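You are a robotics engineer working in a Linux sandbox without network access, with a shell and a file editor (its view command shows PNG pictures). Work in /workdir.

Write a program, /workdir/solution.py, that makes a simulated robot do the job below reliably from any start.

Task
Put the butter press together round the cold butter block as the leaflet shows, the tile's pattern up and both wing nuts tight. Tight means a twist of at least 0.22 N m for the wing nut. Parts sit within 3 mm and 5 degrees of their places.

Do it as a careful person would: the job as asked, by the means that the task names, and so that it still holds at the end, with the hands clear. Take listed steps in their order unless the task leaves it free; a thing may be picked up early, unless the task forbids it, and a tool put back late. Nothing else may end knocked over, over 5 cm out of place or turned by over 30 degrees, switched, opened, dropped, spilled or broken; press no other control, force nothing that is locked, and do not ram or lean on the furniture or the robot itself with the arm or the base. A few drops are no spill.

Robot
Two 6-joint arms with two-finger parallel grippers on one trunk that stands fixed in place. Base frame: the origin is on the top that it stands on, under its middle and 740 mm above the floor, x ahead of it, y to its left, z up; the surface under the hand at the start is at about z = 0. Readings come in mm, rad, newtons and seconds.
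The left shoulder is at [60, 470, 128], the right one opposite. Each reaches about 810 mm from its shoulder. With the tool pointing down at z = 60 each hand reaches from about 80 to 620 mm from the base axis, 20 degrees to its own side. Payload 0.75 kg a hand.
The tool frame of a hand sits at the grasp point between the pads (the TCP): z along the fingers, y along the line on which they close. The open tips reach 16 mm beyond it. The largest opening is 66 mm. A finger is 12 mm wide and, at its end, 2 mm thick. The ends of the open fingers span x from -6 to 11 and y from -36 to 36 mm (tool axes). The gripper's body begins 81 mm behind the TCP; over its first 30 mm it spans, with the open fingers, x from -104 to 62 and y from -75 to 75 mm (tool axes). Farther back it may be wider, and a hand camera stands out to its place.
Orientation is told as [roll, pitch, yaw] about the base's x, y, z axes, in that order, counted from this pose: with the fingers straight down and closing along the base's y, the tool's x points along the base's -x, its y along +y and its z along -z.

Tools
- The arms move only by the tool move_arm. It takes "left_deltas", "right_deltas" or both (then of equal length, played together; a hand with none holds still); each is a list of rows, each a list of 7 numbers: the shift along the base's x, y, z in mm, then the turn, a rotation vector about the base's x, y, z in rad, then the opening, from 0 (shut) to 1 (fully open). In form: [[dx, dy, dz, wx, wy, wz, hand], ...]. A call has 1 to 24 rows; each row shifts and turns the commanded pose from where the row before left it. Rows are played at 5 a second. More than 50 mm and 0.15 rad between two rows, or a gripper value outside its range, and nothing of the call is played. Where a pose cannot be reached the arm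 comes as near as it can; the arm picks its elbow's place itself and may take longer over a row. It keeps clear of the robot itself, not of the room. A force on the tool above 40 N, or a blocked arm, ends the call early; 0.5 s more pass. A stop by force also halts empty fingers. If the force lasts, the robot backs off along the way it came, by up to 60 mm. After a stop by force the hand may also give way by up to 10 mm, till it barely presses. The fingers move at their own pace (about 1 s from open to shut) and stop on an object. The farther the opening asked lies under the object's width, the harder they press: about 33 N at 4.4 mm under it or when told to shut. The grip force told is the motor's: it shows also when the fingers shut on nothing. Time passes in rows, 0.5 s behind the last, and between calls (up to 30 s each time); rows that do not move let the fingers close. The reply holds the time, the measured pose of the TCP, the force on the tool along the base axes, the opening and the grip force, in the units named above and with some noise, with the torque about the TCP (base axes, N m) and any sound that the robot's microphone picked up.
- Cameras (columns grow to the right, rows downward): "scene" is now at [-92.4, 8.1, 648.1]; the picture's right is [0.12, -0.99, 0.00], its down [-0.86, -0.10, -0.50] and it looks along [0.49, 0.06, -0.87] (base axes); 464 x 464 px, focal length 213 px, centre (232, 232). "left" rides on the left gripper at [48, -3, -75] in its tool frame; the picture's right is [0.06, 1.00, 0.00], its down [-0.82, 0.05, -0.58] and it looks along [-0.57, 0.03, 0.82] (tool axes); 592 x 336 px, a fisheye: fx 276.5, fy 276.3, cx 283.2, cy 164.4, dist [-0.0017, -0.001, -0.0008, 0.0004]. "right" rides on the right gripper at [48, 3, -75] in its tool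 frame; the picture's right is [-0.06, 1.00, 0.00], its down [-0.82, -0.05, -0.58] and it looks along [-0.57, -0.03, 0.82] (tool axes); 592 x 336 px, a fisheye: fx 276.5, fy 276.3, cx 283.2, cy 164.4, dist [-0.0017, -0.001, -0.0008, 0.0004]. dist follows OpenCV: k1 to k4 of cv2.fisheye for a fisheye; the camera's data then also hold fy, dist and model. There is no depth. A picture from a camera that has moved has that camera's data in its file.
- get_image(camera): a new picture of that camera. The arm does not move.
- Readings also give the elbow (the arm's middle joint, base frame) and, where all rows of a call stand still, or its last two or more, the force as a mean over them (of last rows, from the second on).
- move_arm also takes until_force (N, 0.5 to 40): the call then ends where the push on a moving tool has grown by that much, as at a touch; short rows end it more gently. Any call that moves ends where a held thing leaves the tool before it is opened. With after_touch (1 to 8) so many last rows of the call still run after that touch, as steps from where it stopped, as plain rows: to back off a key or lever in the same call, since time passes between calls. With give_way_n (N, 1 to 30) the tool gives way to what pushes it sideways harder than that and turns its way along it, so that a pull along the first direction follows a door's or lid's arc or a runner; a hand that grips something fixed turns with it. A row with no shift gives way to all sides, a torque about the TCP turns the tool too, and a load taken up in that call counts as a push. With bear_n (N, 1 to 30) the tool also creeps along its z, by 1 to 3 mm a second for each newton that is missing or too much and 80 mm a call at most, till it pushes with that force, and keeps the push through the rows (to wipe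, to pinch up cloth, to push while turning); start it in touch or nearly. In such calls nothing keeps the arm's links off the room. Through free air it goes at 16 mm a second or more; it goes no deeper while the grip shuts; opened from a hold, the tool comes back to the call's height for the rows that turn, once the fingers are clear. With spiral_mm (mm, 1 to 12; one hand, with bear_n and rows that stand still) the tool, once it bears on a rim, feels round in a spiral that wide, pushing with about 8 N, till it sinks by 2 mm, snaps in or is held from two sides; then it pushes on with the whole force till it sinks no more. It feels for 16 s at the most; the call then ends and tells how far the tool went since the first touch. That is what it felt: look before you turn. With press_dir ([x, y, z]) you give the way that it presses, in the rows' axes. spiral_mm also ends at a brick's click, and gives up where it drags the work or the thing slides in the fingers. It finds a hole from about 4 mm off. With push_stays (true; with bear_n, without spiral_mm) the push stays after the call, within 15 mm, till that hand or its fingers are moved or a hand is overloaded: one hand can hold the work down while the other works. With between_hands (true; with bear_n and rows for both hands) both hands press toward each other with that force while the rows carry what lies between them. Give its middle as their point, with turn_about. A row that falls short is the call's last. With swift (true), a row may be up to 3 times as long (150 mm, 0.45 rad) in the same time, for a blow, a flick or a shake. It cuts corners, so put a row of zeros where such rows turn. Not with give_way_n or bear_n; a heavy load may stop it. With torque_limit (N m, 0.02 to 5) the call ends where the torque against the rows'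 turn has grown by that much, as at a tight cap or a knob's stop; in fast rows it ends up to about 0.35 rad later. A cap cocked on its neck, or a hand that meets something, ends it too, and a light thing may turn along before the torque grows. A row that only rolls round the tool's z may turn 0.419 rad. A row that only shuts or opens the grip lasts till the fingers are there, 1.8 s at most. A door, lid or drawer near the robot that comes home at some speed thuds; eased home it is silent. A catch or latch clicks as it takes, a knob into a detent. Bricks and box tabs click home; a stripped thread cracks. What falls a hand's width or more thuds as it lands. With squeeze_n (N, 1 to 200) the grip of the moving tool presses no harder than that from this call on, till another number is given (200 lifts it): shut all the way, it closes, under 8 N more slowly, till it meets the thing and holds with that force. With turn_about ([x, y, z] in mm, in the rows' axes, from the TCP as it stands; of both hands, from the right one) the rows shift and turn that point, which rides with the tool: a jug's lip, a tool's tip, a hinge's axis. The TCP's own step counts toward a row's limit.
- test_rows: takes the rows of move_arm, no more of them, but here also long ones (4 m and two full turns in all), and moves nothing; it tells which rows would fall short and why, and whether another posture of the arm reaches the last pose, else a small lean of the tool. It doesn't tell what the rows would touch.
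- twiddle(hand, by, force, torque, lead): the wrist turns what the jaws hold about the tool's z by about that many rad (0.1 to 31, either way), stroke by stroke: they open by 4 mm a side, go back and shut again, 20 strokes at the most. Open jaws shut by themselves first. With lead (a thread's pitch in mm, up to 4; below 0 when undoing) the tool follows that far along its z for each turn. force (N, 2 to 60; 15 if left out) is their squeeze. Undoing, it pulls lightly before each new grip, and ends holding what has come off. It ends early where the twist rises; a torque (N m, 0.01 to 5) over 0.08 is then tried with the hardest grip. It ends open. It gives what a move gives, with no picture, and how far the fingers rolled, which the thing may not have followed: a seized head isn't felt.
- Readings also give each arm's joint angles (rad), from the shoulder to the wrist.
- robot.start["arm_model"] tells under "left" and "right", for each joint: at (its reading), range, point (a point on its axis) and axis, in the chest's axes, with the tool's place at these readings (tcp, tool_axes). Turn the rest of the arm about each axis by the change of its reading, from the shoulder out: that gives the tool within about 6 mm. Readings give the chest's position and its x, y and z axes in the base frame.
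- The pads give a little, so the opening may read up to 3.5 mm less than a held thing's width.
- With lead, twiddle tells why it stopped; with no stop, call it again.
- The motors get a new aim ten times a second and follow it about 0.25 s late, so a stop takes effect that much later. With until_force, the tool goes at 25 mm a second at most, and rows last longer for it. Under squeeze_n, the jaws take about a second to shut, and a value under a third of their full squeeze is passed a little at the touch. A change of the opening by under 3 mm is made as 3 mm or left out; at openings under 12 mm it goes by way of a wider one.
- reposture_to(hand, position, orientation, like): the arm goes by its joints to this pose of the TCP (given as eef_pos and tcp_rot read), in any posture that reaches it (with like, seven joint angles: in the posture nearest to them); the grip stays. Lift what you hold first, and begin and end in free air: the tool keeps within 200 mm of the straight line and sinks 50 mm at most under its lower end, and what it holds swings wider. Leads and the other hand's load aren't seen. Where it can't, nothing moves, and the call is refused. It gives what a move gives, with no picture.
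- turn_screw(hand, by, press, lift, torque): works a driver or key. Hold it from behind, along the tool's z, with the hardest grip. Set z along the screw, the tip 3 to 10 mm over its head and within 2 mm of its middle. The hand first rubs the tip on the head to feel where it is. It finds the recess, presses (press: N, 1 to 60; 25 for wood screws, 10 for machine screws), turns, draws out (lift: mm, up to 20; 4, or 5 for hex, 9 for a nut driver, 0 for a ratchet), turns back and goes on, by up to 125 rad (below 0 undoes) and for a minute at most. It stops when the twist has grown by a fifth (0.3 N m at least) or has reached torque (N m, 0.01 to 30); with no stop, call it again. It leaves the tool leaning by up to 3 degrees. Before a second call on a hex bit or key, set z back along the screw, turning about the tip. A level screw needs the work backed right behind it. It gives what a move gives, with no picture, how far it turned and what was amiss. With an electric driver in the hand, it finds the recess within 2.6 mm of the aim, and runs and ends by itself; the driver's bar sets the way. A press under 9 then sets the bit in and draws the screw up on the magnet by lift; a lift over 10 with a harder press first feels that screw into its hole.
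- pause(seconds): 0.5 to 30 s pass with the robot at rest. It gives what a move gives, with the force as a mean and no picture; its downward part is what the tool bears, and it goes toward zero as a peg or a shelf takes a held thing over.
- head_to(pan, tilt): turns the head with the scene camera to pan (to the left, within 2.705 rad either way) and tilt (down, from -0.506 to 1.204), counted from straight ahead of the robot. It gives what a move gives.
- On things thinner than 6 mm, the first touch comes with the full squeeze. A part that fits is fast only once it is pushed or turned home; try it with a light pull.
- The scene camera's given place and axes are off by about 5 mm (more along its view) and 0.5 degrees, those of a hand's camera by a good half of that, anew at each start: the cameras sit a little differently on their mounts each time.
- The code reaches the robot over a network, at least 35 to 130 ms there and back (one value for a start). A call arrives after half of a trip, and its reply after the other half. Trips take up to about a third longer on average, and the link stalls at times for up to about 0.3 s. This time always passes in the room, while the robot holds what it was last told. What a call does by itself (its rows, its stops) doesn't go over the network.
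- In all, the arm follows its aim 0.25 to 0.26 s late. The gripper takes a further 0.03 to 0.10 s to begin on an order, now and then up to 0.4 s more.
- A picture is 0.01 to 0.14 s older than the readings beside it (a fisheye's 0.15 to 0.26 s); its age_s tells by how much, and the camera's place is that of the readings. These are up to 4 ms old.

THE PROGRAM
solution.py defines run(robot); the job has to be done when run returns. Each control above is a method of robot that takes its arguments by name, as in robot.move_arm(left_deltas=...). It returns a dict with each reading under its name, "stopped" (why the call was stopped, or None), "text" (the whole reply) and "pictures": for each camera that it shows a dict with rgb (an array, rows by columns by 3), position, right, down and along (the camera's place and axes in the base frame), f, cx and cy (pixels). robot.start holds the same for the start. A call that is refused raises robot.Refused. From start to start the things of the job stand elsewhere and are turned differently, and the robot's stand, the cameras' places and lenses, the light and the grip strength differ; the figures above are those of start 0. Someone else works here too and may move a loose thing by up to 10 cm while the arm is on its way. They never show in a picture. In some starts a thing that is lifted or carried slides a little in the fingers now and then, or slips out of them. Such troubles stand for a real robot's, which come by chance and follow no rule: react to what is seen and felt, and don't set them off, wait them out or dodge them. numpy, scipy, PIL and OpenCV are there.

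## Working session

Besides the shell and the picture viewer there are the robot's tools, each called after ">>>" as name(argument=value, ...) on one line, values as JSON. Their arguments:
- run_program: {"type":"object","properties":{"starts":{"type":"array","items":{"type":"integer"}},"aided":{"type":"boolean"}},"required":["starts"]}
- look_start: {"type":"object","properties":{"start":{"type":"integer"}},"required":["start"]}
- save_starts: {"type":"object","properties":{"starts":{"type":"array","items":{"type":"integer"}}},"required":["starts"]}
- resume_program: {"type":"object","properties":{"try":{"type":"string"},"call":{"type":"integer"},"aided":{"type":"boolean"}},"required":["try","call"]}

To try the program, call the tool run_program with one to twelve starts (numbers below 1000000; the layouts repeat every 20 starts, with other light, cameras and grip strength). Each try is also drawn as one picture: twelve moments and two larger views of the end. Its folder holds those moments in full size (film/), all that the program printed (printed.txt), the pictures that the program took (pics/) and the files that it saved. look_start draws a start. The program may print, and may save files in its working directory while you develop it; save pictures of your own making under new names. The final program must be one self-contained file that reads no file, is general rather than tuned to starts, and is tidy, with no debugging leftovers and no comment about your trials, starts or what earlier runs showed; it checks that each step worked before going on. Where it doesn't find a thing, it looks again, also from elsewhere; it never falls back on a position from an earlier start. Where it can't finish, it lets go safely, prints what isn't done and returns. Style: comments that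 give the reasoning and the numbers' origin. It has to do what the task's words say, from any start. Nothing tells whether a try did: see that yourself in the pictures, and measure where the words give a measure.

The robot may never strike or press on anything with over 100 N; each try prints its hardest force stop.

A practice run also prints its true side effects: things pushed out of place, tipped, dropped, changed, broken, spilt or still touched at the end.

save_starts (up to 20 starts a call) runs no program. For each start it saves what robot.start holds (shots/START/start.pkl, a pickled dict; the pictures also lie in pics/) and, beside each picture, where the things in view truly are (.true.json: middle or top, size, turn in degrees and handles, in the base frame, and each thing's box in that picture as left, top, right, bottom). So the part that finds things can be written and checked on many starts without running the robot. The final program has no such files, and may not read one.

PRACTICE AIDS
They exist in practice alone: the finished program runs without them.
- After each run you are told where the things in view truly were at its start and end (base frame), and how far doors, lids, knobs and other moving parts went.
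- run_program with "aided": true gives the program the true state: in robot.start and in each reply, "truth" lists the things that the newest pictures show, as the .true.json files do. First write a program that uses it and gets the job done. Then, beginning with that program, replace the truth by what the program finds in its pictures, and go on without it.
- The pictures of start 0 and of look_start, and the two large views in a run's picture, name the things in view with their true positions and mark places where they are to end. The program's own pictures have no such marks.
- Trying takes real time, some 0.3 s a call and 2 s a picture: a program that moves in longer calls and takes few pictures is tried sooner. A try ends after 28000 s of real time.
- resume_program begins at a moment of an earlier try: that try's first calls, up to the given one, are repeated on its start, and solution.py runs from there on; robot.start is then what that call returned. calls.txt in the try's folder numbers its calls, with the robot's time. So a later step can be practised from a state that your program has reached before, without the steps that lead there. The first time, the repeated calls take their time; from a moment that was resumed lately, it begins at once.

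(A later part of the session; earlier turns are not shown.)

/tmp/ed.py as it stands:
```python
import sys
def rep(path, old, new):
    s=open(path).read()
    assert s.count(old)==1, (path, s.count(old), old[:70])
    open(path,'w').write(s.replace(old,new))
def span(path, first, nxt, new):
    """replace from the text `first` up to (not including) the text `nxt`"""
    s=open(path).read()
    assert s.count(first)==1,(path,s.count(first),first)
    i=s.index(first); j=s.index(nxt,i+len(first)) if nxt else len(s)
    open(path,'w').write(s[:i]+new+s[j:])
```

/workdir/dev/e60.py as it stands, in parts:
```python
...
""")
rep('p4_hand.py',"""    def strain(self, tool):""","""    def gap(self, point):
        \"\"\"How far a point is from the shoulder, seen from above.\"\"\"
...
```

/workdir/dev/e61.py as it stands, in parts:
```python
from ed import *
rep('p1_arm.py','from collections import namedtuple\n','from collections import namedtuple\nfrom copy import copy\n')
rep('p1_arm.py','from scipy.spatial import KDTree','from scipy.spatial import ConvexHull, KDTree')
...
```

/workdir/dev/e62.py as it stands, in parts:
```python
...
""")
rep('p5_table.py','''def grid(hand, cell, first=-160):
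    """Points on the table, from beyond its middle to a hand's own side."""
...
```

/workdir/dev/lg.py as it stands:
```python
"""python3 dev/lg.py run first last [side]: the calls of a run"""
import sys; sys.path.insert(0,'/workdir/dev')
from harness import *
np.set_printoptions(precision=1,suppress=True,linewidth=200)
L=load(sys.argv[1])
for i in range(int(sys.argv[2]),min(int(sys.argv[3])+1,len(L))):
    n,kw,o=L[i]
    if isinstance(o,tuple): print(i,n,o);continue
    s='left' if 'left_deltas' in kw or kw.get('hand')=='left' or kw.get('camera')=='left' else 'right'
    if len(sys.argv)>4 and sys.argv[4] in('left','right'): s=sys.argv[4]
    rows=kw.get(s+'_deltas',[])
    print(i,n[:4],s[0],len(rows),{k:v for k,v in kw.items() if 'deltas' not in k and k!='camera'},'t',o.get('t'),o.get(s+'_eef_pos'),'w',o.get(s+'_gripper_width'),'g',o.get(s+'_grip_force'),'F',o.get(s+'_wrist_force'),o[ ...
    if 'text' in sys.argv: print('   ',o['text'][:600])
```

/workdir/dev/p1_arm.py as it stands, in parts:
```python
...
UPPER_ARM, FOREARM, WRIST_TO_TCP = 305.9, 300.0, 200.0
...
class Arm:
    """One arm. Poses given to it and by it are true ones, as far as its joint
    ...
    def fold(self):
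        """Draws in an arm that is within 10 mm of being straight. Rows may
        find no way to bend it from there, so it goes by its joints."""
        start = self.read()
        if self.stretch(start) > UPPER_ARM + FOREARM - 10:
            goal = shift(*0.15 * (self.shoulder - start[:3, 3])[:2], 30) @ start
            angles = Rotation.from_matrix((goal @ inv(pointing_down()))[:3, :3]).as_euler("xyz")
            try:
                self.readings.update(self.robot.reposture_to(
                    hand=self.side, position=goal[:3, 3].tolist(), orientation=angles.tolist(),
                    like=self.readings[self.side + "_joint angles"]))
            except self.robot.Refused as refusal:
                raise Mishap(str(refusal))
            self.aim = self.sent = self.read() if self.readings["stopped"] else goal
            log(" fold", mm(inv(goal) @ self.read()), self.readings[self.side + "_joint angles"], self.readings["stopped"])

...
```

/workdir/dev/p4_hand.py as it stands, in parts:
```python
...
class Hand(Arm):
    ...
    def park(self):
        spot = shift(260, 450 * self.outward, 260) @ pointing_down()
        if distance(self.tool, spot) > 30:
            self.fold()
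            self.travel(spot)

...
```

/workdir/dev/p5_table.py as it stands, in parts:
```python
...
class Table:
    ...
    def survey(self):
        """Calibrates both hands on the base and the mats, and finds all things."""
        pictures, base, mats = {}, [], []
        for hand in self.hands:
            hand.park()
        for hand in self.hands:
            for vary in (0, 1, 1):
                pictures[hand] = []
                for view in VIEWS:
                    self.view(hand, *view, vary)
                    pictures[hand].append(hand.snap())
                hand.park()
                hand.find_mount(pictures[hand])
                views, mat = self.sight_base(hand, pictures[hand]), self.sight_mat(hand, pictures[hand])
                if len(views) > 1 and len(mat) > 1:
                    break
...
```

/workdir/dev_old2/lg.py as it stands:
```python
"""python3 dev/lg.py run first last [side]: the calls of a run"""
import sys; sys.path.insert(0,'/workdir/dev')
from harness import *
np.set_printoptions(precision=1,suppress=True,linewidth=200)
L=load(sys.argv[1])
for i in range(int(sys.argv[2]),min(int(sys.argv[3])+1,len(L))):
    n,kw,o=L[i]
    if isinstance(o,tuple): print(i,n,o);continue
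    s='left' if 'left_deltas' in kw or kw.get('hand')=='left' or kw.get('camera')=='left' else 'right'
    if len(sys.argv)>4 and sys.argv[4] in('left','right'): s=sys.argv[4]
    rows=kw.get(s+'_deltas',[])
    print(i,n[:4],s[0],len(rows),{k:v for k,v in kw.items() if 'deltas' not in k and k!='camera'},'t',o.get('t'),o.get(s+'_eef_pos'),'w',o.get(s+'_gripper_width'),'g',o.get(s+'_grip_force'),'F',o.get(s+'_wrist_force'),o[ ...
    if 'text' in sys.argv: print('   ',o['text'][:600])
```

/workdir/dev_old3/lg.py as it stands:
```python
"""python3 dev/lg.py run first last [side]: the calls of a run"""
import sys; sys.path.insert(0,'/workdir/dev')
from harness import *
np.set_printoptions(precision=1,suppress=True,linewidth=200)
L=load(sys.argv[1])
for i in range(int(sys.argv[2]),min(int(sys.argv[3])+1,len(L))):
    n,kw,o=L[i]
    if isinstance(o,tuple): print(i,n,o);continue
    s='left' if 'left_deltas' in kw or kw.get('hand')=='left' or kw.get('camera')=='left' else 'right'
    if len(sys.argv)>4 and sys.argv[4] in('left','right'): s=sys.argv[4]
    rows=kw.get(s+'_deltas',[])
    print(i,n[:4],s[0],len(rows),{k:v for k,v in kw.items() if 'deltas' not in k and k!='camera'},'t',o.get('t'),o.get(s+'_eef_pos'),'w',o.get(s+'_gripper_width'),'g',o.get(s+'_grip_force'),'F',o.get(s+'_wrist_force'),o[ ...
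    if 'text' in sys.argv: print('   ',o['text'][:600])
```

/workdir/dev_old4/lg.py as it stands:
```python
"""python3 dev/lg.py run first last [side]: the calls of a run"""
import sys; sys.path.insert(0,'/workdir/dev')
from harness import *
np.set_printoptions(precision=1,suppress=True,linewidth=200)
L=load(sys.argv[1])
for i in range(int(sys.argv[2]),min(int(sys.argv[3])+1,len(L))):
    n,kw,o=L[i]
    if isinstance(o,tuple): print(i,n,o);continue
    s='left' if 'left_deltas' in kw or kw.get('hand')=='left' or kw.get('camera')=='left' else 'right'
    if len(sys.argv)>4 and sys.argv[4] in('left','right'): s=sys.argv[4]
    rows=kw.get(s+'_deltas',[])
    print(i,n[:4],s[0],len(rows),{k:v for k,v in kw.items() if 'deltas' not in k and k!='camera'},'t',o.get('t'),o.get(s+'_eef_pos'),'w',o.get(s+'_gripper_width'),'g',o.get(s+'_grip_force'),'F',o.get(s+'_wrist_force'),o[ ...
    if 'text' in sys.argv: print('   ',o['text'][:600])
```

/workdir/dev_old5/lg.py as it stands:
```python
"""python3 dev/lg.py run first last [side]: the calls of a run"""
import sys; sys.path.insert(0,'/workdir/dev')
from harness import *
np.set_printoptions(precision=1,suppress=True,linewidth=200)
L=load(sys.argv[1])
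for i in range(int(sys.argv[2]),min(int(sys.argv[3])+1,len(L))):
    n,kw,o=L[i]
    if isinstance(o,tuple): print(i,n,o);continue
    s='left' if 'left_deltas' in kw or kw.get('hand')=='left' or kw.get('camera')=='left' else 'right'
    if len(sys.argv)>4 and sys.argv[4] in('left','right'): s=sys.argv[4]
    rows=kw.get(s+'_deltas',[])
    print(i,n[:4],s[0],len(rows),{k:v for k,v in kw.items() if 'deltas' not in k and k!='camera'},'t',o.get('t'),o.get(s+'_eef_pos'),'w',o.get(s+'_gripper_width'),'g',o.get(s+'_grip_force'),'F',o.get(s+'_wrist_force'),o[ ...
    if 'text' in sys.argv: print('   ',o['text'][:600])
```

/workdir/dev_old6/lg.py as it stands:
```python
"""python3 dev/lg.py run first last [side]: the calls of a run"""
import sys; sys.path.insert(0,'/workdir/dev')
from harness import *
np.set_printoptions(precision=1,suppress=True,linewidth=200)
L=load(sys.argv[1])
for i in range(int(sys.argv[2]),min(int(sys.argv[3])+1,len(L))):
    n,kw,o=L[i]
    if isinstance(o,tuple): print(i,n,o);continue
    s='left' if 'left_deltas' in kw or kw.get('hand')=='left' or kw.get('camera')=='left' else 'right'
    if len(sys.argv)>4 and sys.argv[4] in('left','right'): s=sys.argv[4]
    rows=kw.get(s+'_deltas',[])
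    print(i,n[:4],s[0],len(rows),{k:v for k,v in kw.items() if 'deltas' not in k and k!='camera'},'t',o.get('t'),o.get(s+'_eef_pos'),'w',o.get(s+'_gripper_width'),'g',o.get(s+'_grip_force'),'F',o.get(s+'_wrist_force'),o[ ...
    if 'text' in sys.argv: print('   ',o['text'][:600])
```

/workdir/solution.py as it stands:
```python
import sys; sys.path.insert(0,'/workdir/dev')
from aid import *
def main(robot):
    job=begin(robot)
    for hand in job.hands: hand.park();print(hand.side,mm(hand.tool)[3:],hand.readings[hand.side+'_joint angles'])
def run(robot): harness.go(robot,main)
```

>>> run_program(starts=[175,160,176], aided=true)

```text
start 175: the program ran to its end; ended at 10 s after 3 calls; force stops 0; side effects: none; picture: runs/049_start175/film.png
truly, at the start (base frame, mm): butter press base middle [342.0, -14.0, 68.0], turned -77.0 degrees; pattern tile middle [230.0, -436.0, 18.0], turned -49.0 degrees; cold butter block middle [181.0, -210.0, 21.0], turned -169.0 degrees; long side board middle [266.0, 316.0, 40.0], turned -86.0 degrees; short end board middle [387.0, 357.0, 36.0], turned -86.0 degrees; spacer collar middle [451.0, -190.0, 13.0], turned 97.0 degrees; long side board middle [324.0, 321.0, 40.0], turned -86.0 degrees; short end board middle [408.0, 232.0, 36.0], turned -86.0 degrees; red peg middle [461.0, 395.0, 39.0], turned 94.0 degrees; red peg middle [463.0, 359.0, 39.0], turned 94.0 degrees; red peg middle [466.0, 323.0, 39.0], turned 94.0 degrees; red peg middle [468.0, 287.0, 39.0], turned 94.0 degrees; plunger bar middle [360.0, -320.0, 23.0], turned -93.0 degrees; wing nut middle [453.0, -359.0, 21.0], turned 177.0 degrees; wing nut middle [485.0, -305.0, 17.0], turned -8.0 degrees; green parts board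 middle [368.0, 294.0, 12.0], turned -86.0 degrees
truly, at the end (base frame, mm): butter press base middle [342.0, -14.0, 68.0], turned -77.0 degrees; pattern tile middle [230.0, -436.0, 18.0], turned -49.0 degrees; cold butter block middle [181.0, -210.0, 21.0], turned -169.0 degrees; long side board middle [266.0, 316.0, 40.0], turned -86.0 degrees; short end board middle [387.0, 357.0, 36.0], turned -86.0 degrees; spacer collar middle [451.0, -190.0, 13.0], turned 97.0 degrees; long side board middle [324.0, 321.0, 40.0], turned -86.0 degrees; short end board middle [408.0, 232.0, 36.0], turned -86.0 degrees; spacer collar middle [491.0, -460.0, 11.0], turned 160.0 degrees; red peg middle [461.0, 395.0, 39.0], turned 94.0 degrees; red peg middle [463.0, 359.0, 39.0], turned 94.0 degrees; red peg middle [466.0, 323.0, 39.0], turned 94.0 degrees; red peg middle [468.0, 287.0, 39.0], turned 94.0 degrees; plunger bar middle [360.0, -320.0, 23.0], turned -93.0 degrees; wing nut middle [453.0, -359.0, 21.0], turned 177.0 degrees; wing nut middle [485.0, -305.0, 17.0], turned -8.0 degrees
6s real, cpu 0, mem 101 0 troubles | left [262.7 448.1 264.4] [0.106, -0.51, 0.0, 1.929, 0.002, 1.714, 0.108]

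start 160: the program ran to its end; ended at 9 s after 2 calls; force stops 0; side effects: none; picture: runs/049_start160/film.png
truly, at the start (base frame, mm): butter press base middle [355.0, 46.0, 68.0], turned -89.0 degrees; pattern tile middle [237.0, -375.0, 18.0], turned 179.0 degrees; cold butter block middle [215.0, -218.0, 23.0], turned 11.0 degrees; long side board middle [237.0, 411.0, 40.0], turned -105.0 degrees; short end board middle [365.0, 411.0, 36.0], turned -105.0 degrees; spacer collar middle [302.0, -174.0, 14.0], turned 2.0 degrees; long side board middle [293.0, 397.0, 40.0], turned -105.0 degrees; short end board middle [345.0, 286.0, 36.0], turned -105.0 degrees; spacer collar middle [481.0, -257.0, 14.0], turned -133.0 degrees; red peg middle [447.0, 422.0, 39.0], turned 75.0 degrees; red peg middle [438.0, 388.0, 39.0], turned 75.0 degrees; red peg middle [428.0, 353.0, 39.0], turned 75.0 degrees; red peg middle [419.0, 318.0, 39.0], turned 75.0 degrees; plunger bar middle [373.0, -289.0, 23.0], turned -89.0 degrees; wing nut middle [554.0, -336.0, 9.0], turned -126.0 degrees; wing nut middle [505.0, -414.0, 17.0], turned -12.0 degrees
truly, at the end (base frame, mm): butter press base middle [355.0, 46.0, 68.0], turned -89.0 degrees; pattern tile middle [237.0, -375.0, 18.0], turned 179.0 degrees; cold butter block middle [215.0, -218.0, 23.0], turned 11.0 degrees; long side board middle [237.0, 411.0, 40.0], turned -105.0 degrees; short end board middle [365.0, 411.0, 36.0], turned -105.0 degrees; spacer collar middle [302.0, -174.0, 14.0], turned 2.0 degrees; long side board middle [293.0, 397.0, 40.0], turned -105.0 degrees; short end board middle [345.0, 286.0, 36.0], turned -105.0 degrees; spacer collar middle [481.0,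 -257.0, 14.0], turned -133.0 degrees; red peg middle [447.0, 422.0, 39.0], turned 75.0 degrees; red peg middle [438.0, 388.0, 39.0], turned 75.0 degrees; red peg middle [428.0, 353.0, 39.0], turned 75.0 degrees; red peg middle [419.0, 318.0, 39.0], turned 75.0 degrees; plunger bar middle [373.0, -289.0, 23.0], turned -89.0 degrees; wing nut middle [554.0, -336.0, 9.0], turned -126.0 degrees; wing nut middle [505.0, -414.0, 17.0], turned -12.0 degrees
6s real, cpu 0, mem 101 0 troubles | left [262.1 448.6 262.1] [0.099, -0.506, 0.0, 1.934, 0.007, 1.716, 0.098]

start 176: the program ran to its end; ended at 9 s after 2 calls; force stops 0; side effects: none; picture: runs/049_start176/film.png
truly, at the start (base frame, mm): butter press base middle [312.0, -21.0, 68.0], turned -142.0 degrees; pattern tile middle [242.0, -408.0, 18.0], turned -170.0 degrees; cold butter block middle [135.0, -222.0, 17.0], turned 140.0 degrees; long side board middle [253.0, 336.0, 40.0], turned -101.0 degrees; short end board middle [381.0, 343.0, 36.0], turned -101.0 degrees; spacer collar middle [461.0, -200.0, 14.0], turned 78.0 degrees; long side board middle [310.0, 324.0, 40.0], turned -101.0 degrees; short end board middle [368.0, 217.0, 36.0], turned -101.0 degrees; spacer collar middle [499.0, -265.0, 14.0], turned 79.0 degrees; red peg middle [462.0, 359.0, 39.0], turned 79.0 degrees; red peg middle [455.0, 324.0, 39.0], turned 79.0 degrees; red peg middle [448.0, 288.0, 39.0], turned 79.0 degrees; red peg middle [440.0, 253.0, 39.0], turned 79.0 degrees; plunger bar middle [378.0, -371.0, 23.0], turned -105.0 degrees; wing nut middle [542.0, -330.0, 9.0], turned -150.0 degrees; wing nut middle [496.0, -467.0, 8.0], turned -31.0 degrees
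truly, at the end (base frame, mm): butter press base middle [312.0, -21.0, 68.0], turned -142.0 degrees; pattern tile middle [242.0, -408.0, 18.0], turned -170.0 degrees; cold butter block middle [135.0, -222.0, 17.0], turned 140.0 degrees; long side board middle [253.0, 336.0, 40.0], turned -101.0 degrees; short end board middle [381.0, 343.0, 36.0], turned -101.0 degrees; spacer collar middle [461.0, -200.0, 14.0], turned 78.0 degrees; long side board middle [310.0, 324.0, 40.0], turned -101.0 degrees; short end board middle [368.0, 217.0, 36.0], turned -101.0 degrees; spacer collar middle [499.0, -265.0, 14.0], turned 79.0 degrees; red peg middle [462.0, 359.0, 39.0], turned 79.0 degrees; red peg middle [455.0, 324.0, 39.0], turned 79.0 degrees; red peg middle [448.0, 288.0, 39.0], turned 79.0 degrees; red peg middle [440.0, 253.0, 39.0], turned 79.0 degrees; plunger bar middle [378.0, -371.0, 23.0], turned -105.0 degrees; wing nut middle [542.0, -330.0, 9.0], turned -150.0 degrees; wing nut middle [496.0, -467.0, 8.0], turned -31.0 degrees
5s real, cpu 0, mem 101 0 troubles | left [260.9 450.6 262. ] [0.089, -0.51, 0.0, 1.936, 0.009, 1.719, 0.089]
```

```bash
cd /workdir; for s in 175 160 176; do cat runs/049_start$s/out.txt; cat runs/049_start$s/calls.txt; done; python3 dev/lg.py 049_start175 1 1 right text | tail -22
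```

```text
 fold [14.   7.  -0.3 -0.9  1.5 11.1] [1.126, 0.382, 0.0, 1.063, 0.002, 1.758, 1.115] None
right [ 262.5 -447.9  257.3] [0.11, -0.497, 0.0, 1.944, 0.0, 1.71, 0.105]
left [262.7 448.1 264.4] [0.106, -0.51, 0.0, 1.929, 0.002, 1.714, 0.108]
1 1.8 s reposture_to
2 6.8 s move_arm
3 9.9 s move_arm
right [ 260.9 -450.4  268.7] [0.079, -0.506, 0.0, 1.911, 0.019, 1.74, 0.08]
left [262.1 448.6 262.1] [0.099, -0.506, 0.0, 1.934, 0.007, 1.716, 0.098]
1 5.5 s move_arm
2 8.9 s move_arm
right [ 261.  -448.7  269.6] [0.089, -0.51, 0.0, 1.911, 0.017, 1.737, 0.094]
left [260.9 450.6 262. ] [0.089, -0.51, 0.0, 1.936, 0.009, 1.719, 0.089]
1 5.4 s move_arm
2 8.8 s move_arm
1 repo r 0 {'hand': 'right', 'position': [254.14, -62.58, 233.3], 'orientation': [-0.040000000000000015, 0.02100000000000013, 0.009000000000000001], 'like': [1.126, 0.902, 0.0, 0.199, 0.003, 2.086, 1.117]} t 1.8 [254.8, -61.5, 222.1] w 66.0 g 0.1 F [1.3, 3.4, 0.7]  
    t: 1.8
left_eef_pos: [378.8, 364.5, 251.5]
left_tcp_rot: [0.005, 0.019, -0.002]
left_wrist_force: [-1.7, -0.6, -0.3]
left_torque: [0.02, -0.02, 0.07]
left_gripper_width: 66.0
left_grip_force: 0.0
left_joint angles: [0.319, -0.063, 0.0, 1.567, 0.002, 1.658, 0.318]
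left_elbow: [98.0, 457.0, 431.1]
right_eef_pos: [254.8, -61.5, 222.1]
right_tcp_rot: [-0.054, 0.028, 0.009]
right_wrist_force: [1.3, 3.4, 0.7]
right_torque: [0.08, -0.04, 0.03]
right_gripper_width: 66.0
right_grip_force: 0.1
right_joint angles: [1.126, 0.382, 0.0, 1.063, 0.002, 1.758, 1.115]
right_elbow: [132.0, -319.1, 383.9]
chest p
```

```bash
cd /workdir/dev; python3 - <<'E'
from ed import *
rep('p4_hand.py','''            self.fold()
''','')
rep('p1_arm.py','''within 10 mm of being straight''','''within 20 mm of being straight''')
rep('p1_arm.py','''UPPER_ARM + FOREARM - 10:''','''UPPER_ARM + FOREARM - 20:''')
rep('p5_table.py','''        for hand in self.hands:
            hand.park()
        for hand in self.hands:
            for vary in''','''        for hand in self.hands:
            hand.fold()
            hand.park()
        for hand in self.hands:
            for vary in''')
E
cat p3_parts.py; cat bench.py
```

```text
from p2_vision import *  # DEV

# ---------------------------------------------------------------------------
# The parts. Sizes in mm, measured in the hand cameras' pictures. Each part's
# origin is under its middle, with x along its length and z up.
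# ---------------------------------------------------------------------------

BOTH = (-1, 1)
MAT_TOP, BASE_TOP, FLOOR, BUTTER_TOP, ROD_TOP = 8.0, 30.0, 22.0, 76.0, 136.5
# A nut slides down a rod's bare end to the thread, and is screwed to the collar.
THREAD_TOP, COLLAR_TOP, PITCH = 125.5, 118.0, 1.25
ROD_X, SLOT_Y, NOTCH_X, HOLE_X, HOLE_Y = 100.0, 34.0, 56.0, 28.0, 48.0


def box(half_x, half_y, low, high, x=0.0, y=0.0):
    return [(x - half_x, low), (x + half_x, low), (x + half_x, high), (x - half_x, high)], y - half_y, y + half_y


def base_with(*plates):
    slots = [box(78.5, 6.45, FLOOR, BASE_TOP, y=i * SLOT_Y) for i in BOTH]
    return Shape([box(125, 68, 3, BASE_TOP), *plates], cuts=[box(49.5, 25.3, FLOOR, BASE_TOP), *slots],
                 rounds=[(i * ROD_X, 0, 3.8, BASE_TOP, ROD_TOP) for i in BOTH],
                 bores=[(i * HOLE_X, j * HOLE_Y, 4.8, 12, BASE_TOP) for i in BOTH for j in BOTH], spacing=4)


BASE, BASE_AND_BAR = base_with(), base_with(box(117.9, 16, 91.7, 106))
# The tile's twelve printed ovals, as short tangents, fix its pose better than
# its pale outline does, and they show only while the pattern is up.
TILE = Shape([box(48.3, 24.6, 0.5, 20)], lines=[
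    [(i * x + 4.1 * np.cos(a + da), j * 7.5 + 4.9 * np.sin(a + da), 20) for da in (-0.12, 0.12)]
    for i in BOTH for j in BOTH for x in (12.5, 22.5, 32.5) for a in np.arange(6) * np.pi / 3])
BUTTER = Shape([box(45.1, 23.3, 0.5, 33.3)])
LONG_BOARD = Shape([box(77.9, 6, 0, 64)], cuts=[box(6.5, 6, 36, 64, x=i * NOTCH_X) for i in BOTH])
END_BOARD = Shape([box(53.8, 6, 0, 56)], cuts=[box(6.6, 6, 0, 28.8, x=i * SLOT_Y) for i in BOTH])
PEG = Shape(rounds=[(0, 0, 4.6, 0, 18), (0, 0, 6.9, 18, 61.7)], spacing=1.5)
BAR = Shape([box(48, 26.4, 0.5, 15.7), box(117.9, 16, 15.7, 30)], bores=[(i * ROD_X, 0, 4.8, 15.7, 30) for i in BOTH])
COLLAR = Shape(rounds=[(0, 0, 13, 0, 12)], bores=[(0, 0, 4.5, 0, 12)], spacing=1.5)
WING = np.array([(7, 2.6), (16.6, 5.3), (22, 13.4), (21, 24), (14, 25), (7, 13)])
NUT = Shape([(WING, -1.5, 1.5), (WING[::-1] * (-1, 1), -1.5, 1.5)], rounds=[(0, 0, 8.6, 0, 12)],
            bores=[(0, 0, 4.2, 0, 12)], spacing=1.5)
MAT, SLAB = Shape([box(130, 140, 0, MAT_TOP)], spacing=6), Shape([box(125, 68, 0, BASE_TOP)])
# The leaflet is an A3 card that leans back by 30 degrees. It is known by its
# sides and by its dark plan of the press; its origin is under its foot.
CARD = apply(turn(y=0.53), [(0, y, z) for y in range(-210, 211, 15) for z in range(0, 316, 15)])
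LEAFLET = Shape(spacing=5, lines=apply(turn(y=0.53), [[(0, i * 210, 30), (0, i * 210, 200)] for i in BOTH]
                                       + [[(0, y, 16), (0, y, 86)] for y in (-61, -189)]
                                       + [[(0, -61, z), (0, -189, z)] for z in (16, 86)]))

# A finger in the tool's axes, with y counted outward from its pad: the tip's
# near and far corner, and points far up the outer and the inner edge.
FINGER = np.array([[8.82, 0.34, 17.4], [-0.98, -0.11, 16.2], [18.38, 23.88, -32.6], [-20.82, 5.53, -37.39]])


def finger(points, side, width):
    return (np.asarray(points, float) + (0, width / 2, 0)) * (1, side, 1)


def finger_edges(width):
    lines = []
    for side in BOTH:
        near, far, outer, inner = finger(FINGER, side, width)
        for a, b, first, last in ((near, outer, 0.04, 0.88), (near, far, 0.12, 0.88), (far, inner, 0.04, 1)):
            lines.append((a + first * (b - a), a + last * (b - a)))
    return Shape(lines=lines, spacing=1.5)


def mask_fingers(picture, tool, width):
    """Takes the fingers out of a picture's free part: the blade, and the boss
    and carrier behind it, which fill the picture's lower corners."""
    blade = [*FINGER, (-30, 9, -62), (-30, 40, -66), (20, 4, -48)]
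    boss = [(25.5, 0, -42), (25.5, 29, -42), (25.5, 29, -56), (25.5, 0, -56), (20, 29, -36), (20, 0, -36),
            (-5, 4, -66), (0, 70, -68), (20, 50, -62)]
    for side in BOTH:
        for corners in (blade, boss):
            corners = finger(corners, side, width)
            along = corners[:, None] + np.linspace(0, 1, 5)[:, None, None, None] * (corners - corners[:, None])
            picture.free = picture.cover(apply(tool, along.reshape(-1, 3)))


# The tips' corners, and the corners of the gripper's body and of its camera.
TIP_CORNERS = [(x, 2, 17) for x in (-1, 9)]
BODY_CORNERS = np.array([(x, side * y, z) for side in BOTH for x, y, z in (
    (-104, 30, -81), (-104, 30, -111), (-30, 75, -81), (30, 75, -81), (65, 25, -63), (65, 25, -111))])


def gripper_depth(points, opening):
    """How deep points (tool axes) lie in the room that the gripper takes up,
    the gap between its fingers included. Below zero they lie outside."""
    x, y, back = points[:, 0], np.abs(points[:, 1]), 17 - points[:, 2]
    fingers = [back, 110 - back, x + 1 + 0.37 * back, 9 + 0.3 * back - x, opening / 2 + 2 + 0.46 * back - y]
    body = [back - 90, 230 - back, x + 104, 65 - x, 75 - y]
    return np.maximum(np.min(fingers, 0), np.min(body, 0))


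def tips(x=0, y=0, z=0, yaw=0, lean=0):
    """The tool's pose with the middle of its fingertips at a point."""
    return shift(x, y, z) @ pointing_down(yaw, lean) @ shift(x=-4, z=-17)


@dataclass(eq=False)
class Kind:
    """A kind of part, and how it is found, taken and put in."""
    name: str
    shape: Shape
    side: str               # the hand on whose side it is laid out
    seats: list             # its places, counted from the base
    grip: np.ndarray        # the tool's pose on it for putting it in
    width: float            # its width there
    opening: float          # the fingers' opening on the way to it
    entry: float            # how far over its seat it first meets the press
    hover: float            # how far over its seat it is clear of everything
    loose: float = 2.5      # how far over its seat it is safely in
    drop: float = 3.0       # how far over its seat it may be let go
    foot: float = 0.0       # the height on it that first meets the press
    lean: tuple = (0.02, 0.03)  # how it leans outward, along x and y, to go in
    aside: tuple = (0, 0)   # how far outward it is held meanwhile
    sweep: tuple = (9, 5.5)  # how far it is wiggled, first outward along x
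    symmetry: int = 2       # in how many turns about z it looks the same
    turns: int = 2          # in how many turns about z it may go in
    squeeze: float = 200    # the most that it may be squeezed with, in N
    own_eye: bool = False   # whether the hand that holds it sees it well
    tint: tuple = ANY_TINT
    plain: float = 0.5      # the score of a fit at which it counts as seen
    seated: float = 0.55    # the same in its seat, whose own edges add to it
    rests: tuple = ()       # other ways to lie, each with the regrips it needs
    steady: float = 0.1     # how far off such a way it may be set down
    pinches: tuple = ()     # pairs of points at which it can be turned over
    room: float = 14        # by how much the fingers open beyond them

    def __post_init__(self):
        self.rests = [(np.eye(4), 0), *self.rests]
        self.ups = np.array([[*(rest @ spin)[2, :3], regrips]
                             for rest, regrips in self.rests for spin in ring(self.symmetry)])

    def shown(self, pictures):
        """Pictures as they show this kind best. Glare washes the butter's top
        out to the white of the table, but a trace of yellow stays."""
        return [picture.yellowed() for picture in pictures] if self.shape is BUTTER else pictures

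    def alike(self, rest):
        """In how many turns about the vertical it looks the same at a rest."""
        return self.symmetry if abs(rest[2, 2]) > 0.99 else 1

    def unrest(self, ups):
        """For directions (part axes) that are to point up: 10 for each regrip
        that would be left to do, and up to 4 for being set down askew."""
        askew = np.arccos(np.clip(ups @ self.ups[:, :3].T, -1, 1)) / self.steady
        return np.min(10 * self.ups[:, 3] + 4 * askew + 40 * (askew > 1), -1)


def across(half, *places):
    """Pinches across y at some (x, z)."""
    return [[(x, -half, z), (x, half, z)] for x, z in places]


def all_round(radius, z):
    return [apply(spin, across(radius, (0, z))[0]) for spin in ring(12, np.pi)]


def ears(inner, outer, z):
    """Pinches between a board's notches and its ends."""
    return [[(i * inner, 0, z), (i * outer, 0, z)] for i in BOTH]


QUARTER = np.pi / 2
ON_END, ON_SIDE = turn(y=QUARTER), turn(x=QUARTER)
# In the leaflet's order. The grips on the tile and the butter lean so that
# the gripper's body passes the rods. The butter breaks under a full grip. The
# pegs are held so that the fingers' narrower side faces the boards.
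KINDS = [
    Kind("pattern tile", TILE, "right", [shift(z=FLOOR)], tips(z=10.5, lean=0.19), 50, 66, entry=8, hover=13,
         own_eye=True, seated=0.5, rests=[(ON_END, 1), (ON_SIDE, 2), (turn(y=np.pi), 2)], steady=0.13,
         pinches=across(24.6, (-36, 10), (36, 10)) + [[(x, 0, 0), (x, 0, 20)] for x in (-30, 30)]),
    Kind("butter", BUTTER, "right", [shift(z=42)], tips(z=14, lean=0.1), 48, 66, entry=0, hover=6,
         lean=(0, 0), sweep=(0, 0), squeeze=8, plain=0.35,
         rests=[(ON_END, 1), (ON_SIDE, 2)], steady=0.2,
         pinches=across(23.3, (-25, 17), (25, 17)) + [[(x, 0, 0), (x, 0, 33)] for x in (-20, 20)]),
    Kind("long board", LONG_BOARD, "left", [shift(0, i * SLOT_Y, FLOOR) for i in BOTH], tips(z=54), 12, 30,
         entry=8, hover=60, lean=(0.015, 0.06), aside=(-1, 1.5),
         rests=[(ON_SIDE, 1)], pinches=ears(62.5, 77.9, 52), room=7),
    Kind("end board", END_BOARD, "left", [shift(i * NOTCH_X, 0, BASE_TOP) @ turn(z=QUARTER) for i in BOTH],
         tips(z=45), 12, 30, entry=56, hover=61, loose=22, drop=22, lean=(0.06, 0.015),
         rests=[(ON_SIDE, 1)], pinches=ears(40.6, 53.8, 12), room=7),
    Kind("peg", PEG, "left", [shift(i * HOLE_X, j * HOLE_Y, 12) @ turn(z=j * QUARTER) for j in BOTH for i in BOTH],
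         tips(x=2.5, z=38), 14, 30, entry=18, hover=79, loose=11, lean=(-0.13, 0.01), aside=(2.5, 0.3), sweep=(-9, 0),
         symmetry=24, turns=1, own_eye=True, tint=((0.2, 1.0), (-1.0, 1.0)), seated=0.45,
         rests=[(ON_SIDE, 1)], pinches=all_round(6.9, 45)),
    Kind("plunger bar", BAR, "right", [shift(z=76)], tips(z=18.5), 32, 54,
         entry=45, hover=50, loose=7, foot=15.7, lean=(0.01, 0.06)),
    Kind("collar", COLLAR, "right", [shift(i * ROD_X, 0, 106) @ turn(z=QUARTER) for i in BOTH], tips(z=2), 26, 42,
         entry=30.5, hover=37, loose=22, lean=(-0.2, 0), aside=(-2.5, 0), sweep=(9, 2), symmetry=24, own_eye=True,
         tint=((-0.02, 0.06), (-0.05, 0.06)), seated=0.42, rests=[(turn(x=0.55), 1), (ON_SIDE, 1)], steady=0.5,
         pinches=all_round(13, 6)),
    Kind("wing nut", NUT, "right", [shift(i * ROD_X, 0, THREAD_TOP) @ turn(z=QUARTER) for i in BOTH],
         tips(x=-2, z=1.5), 17, 34, entry=11, hover=17, loose=4.5, lean=(-0.2, 0), aside=(-2.5, 0), sweep=(9, 2),
         own_eye=True, tint=((-0.02, 0.2), (0.13, 1.0)), seated=0.45, steady=0.55,
         rests=[(ON_SIDE @ turn(z=roll), 1) for roll in (0, 0.35, -0.35)] + [(turn(x=2.05), 1), (turn(x=np.pi), 2)],
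         pinches=[[(-22, 0, 13), (22, 0, 13)], [(0, 0, 0), (0, 0, 12)]]),
]


@dataclass(eq=False)
class Part:
    """A part's pose counts from the robot while it is loose, and from the base
    once it is put in."""
    kind: Kind
    place: np.ndarray

    @property
    def middle(self):
        return apply(self.place, self.kind.shape.middle)

    @property
    def points(self):
        return apply(self.place, self.kind.shape.points)

    def has_colour(self, shown):
        """A plain block's edges fit many things, so some of the butter must be
        clearly yellow; in glare that is only its shaded side."""
        if self.kind.shape is not BUTTER:
            return True
        inside = np.concatenate([picture.rgb[picture.free > picture.cover(self.points, 1), 0] for picture in shown])
        return np.sum(inside > 120) > 0.04 * len(inside)
import sys; sys.path.insert(0,'/workdir/dev')
from aid import *
import p6_job
def main(robot):
    job=begin(robot)
    try: job.assemble();end='done'
    except Mishap as m: end=f'GAVE UP {m} {job.left_to_do()}'
    job.withdraw();report(job);print(end)
def run(robot): harness.go(robot,main)
```

```bash
cd /workdir/dev; python3 build.py /workdir/v/tidy_v2.py; cp bench.py /workdir/solution.py; cp -r /workdir/dev /workdir/dev_old9 2>/dev/null; df -h /workdir | tail -1
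```

```text
never called run
2043 lines; over 125 columns: 0
/dev/vda        252G   14G   68G  17% /
```

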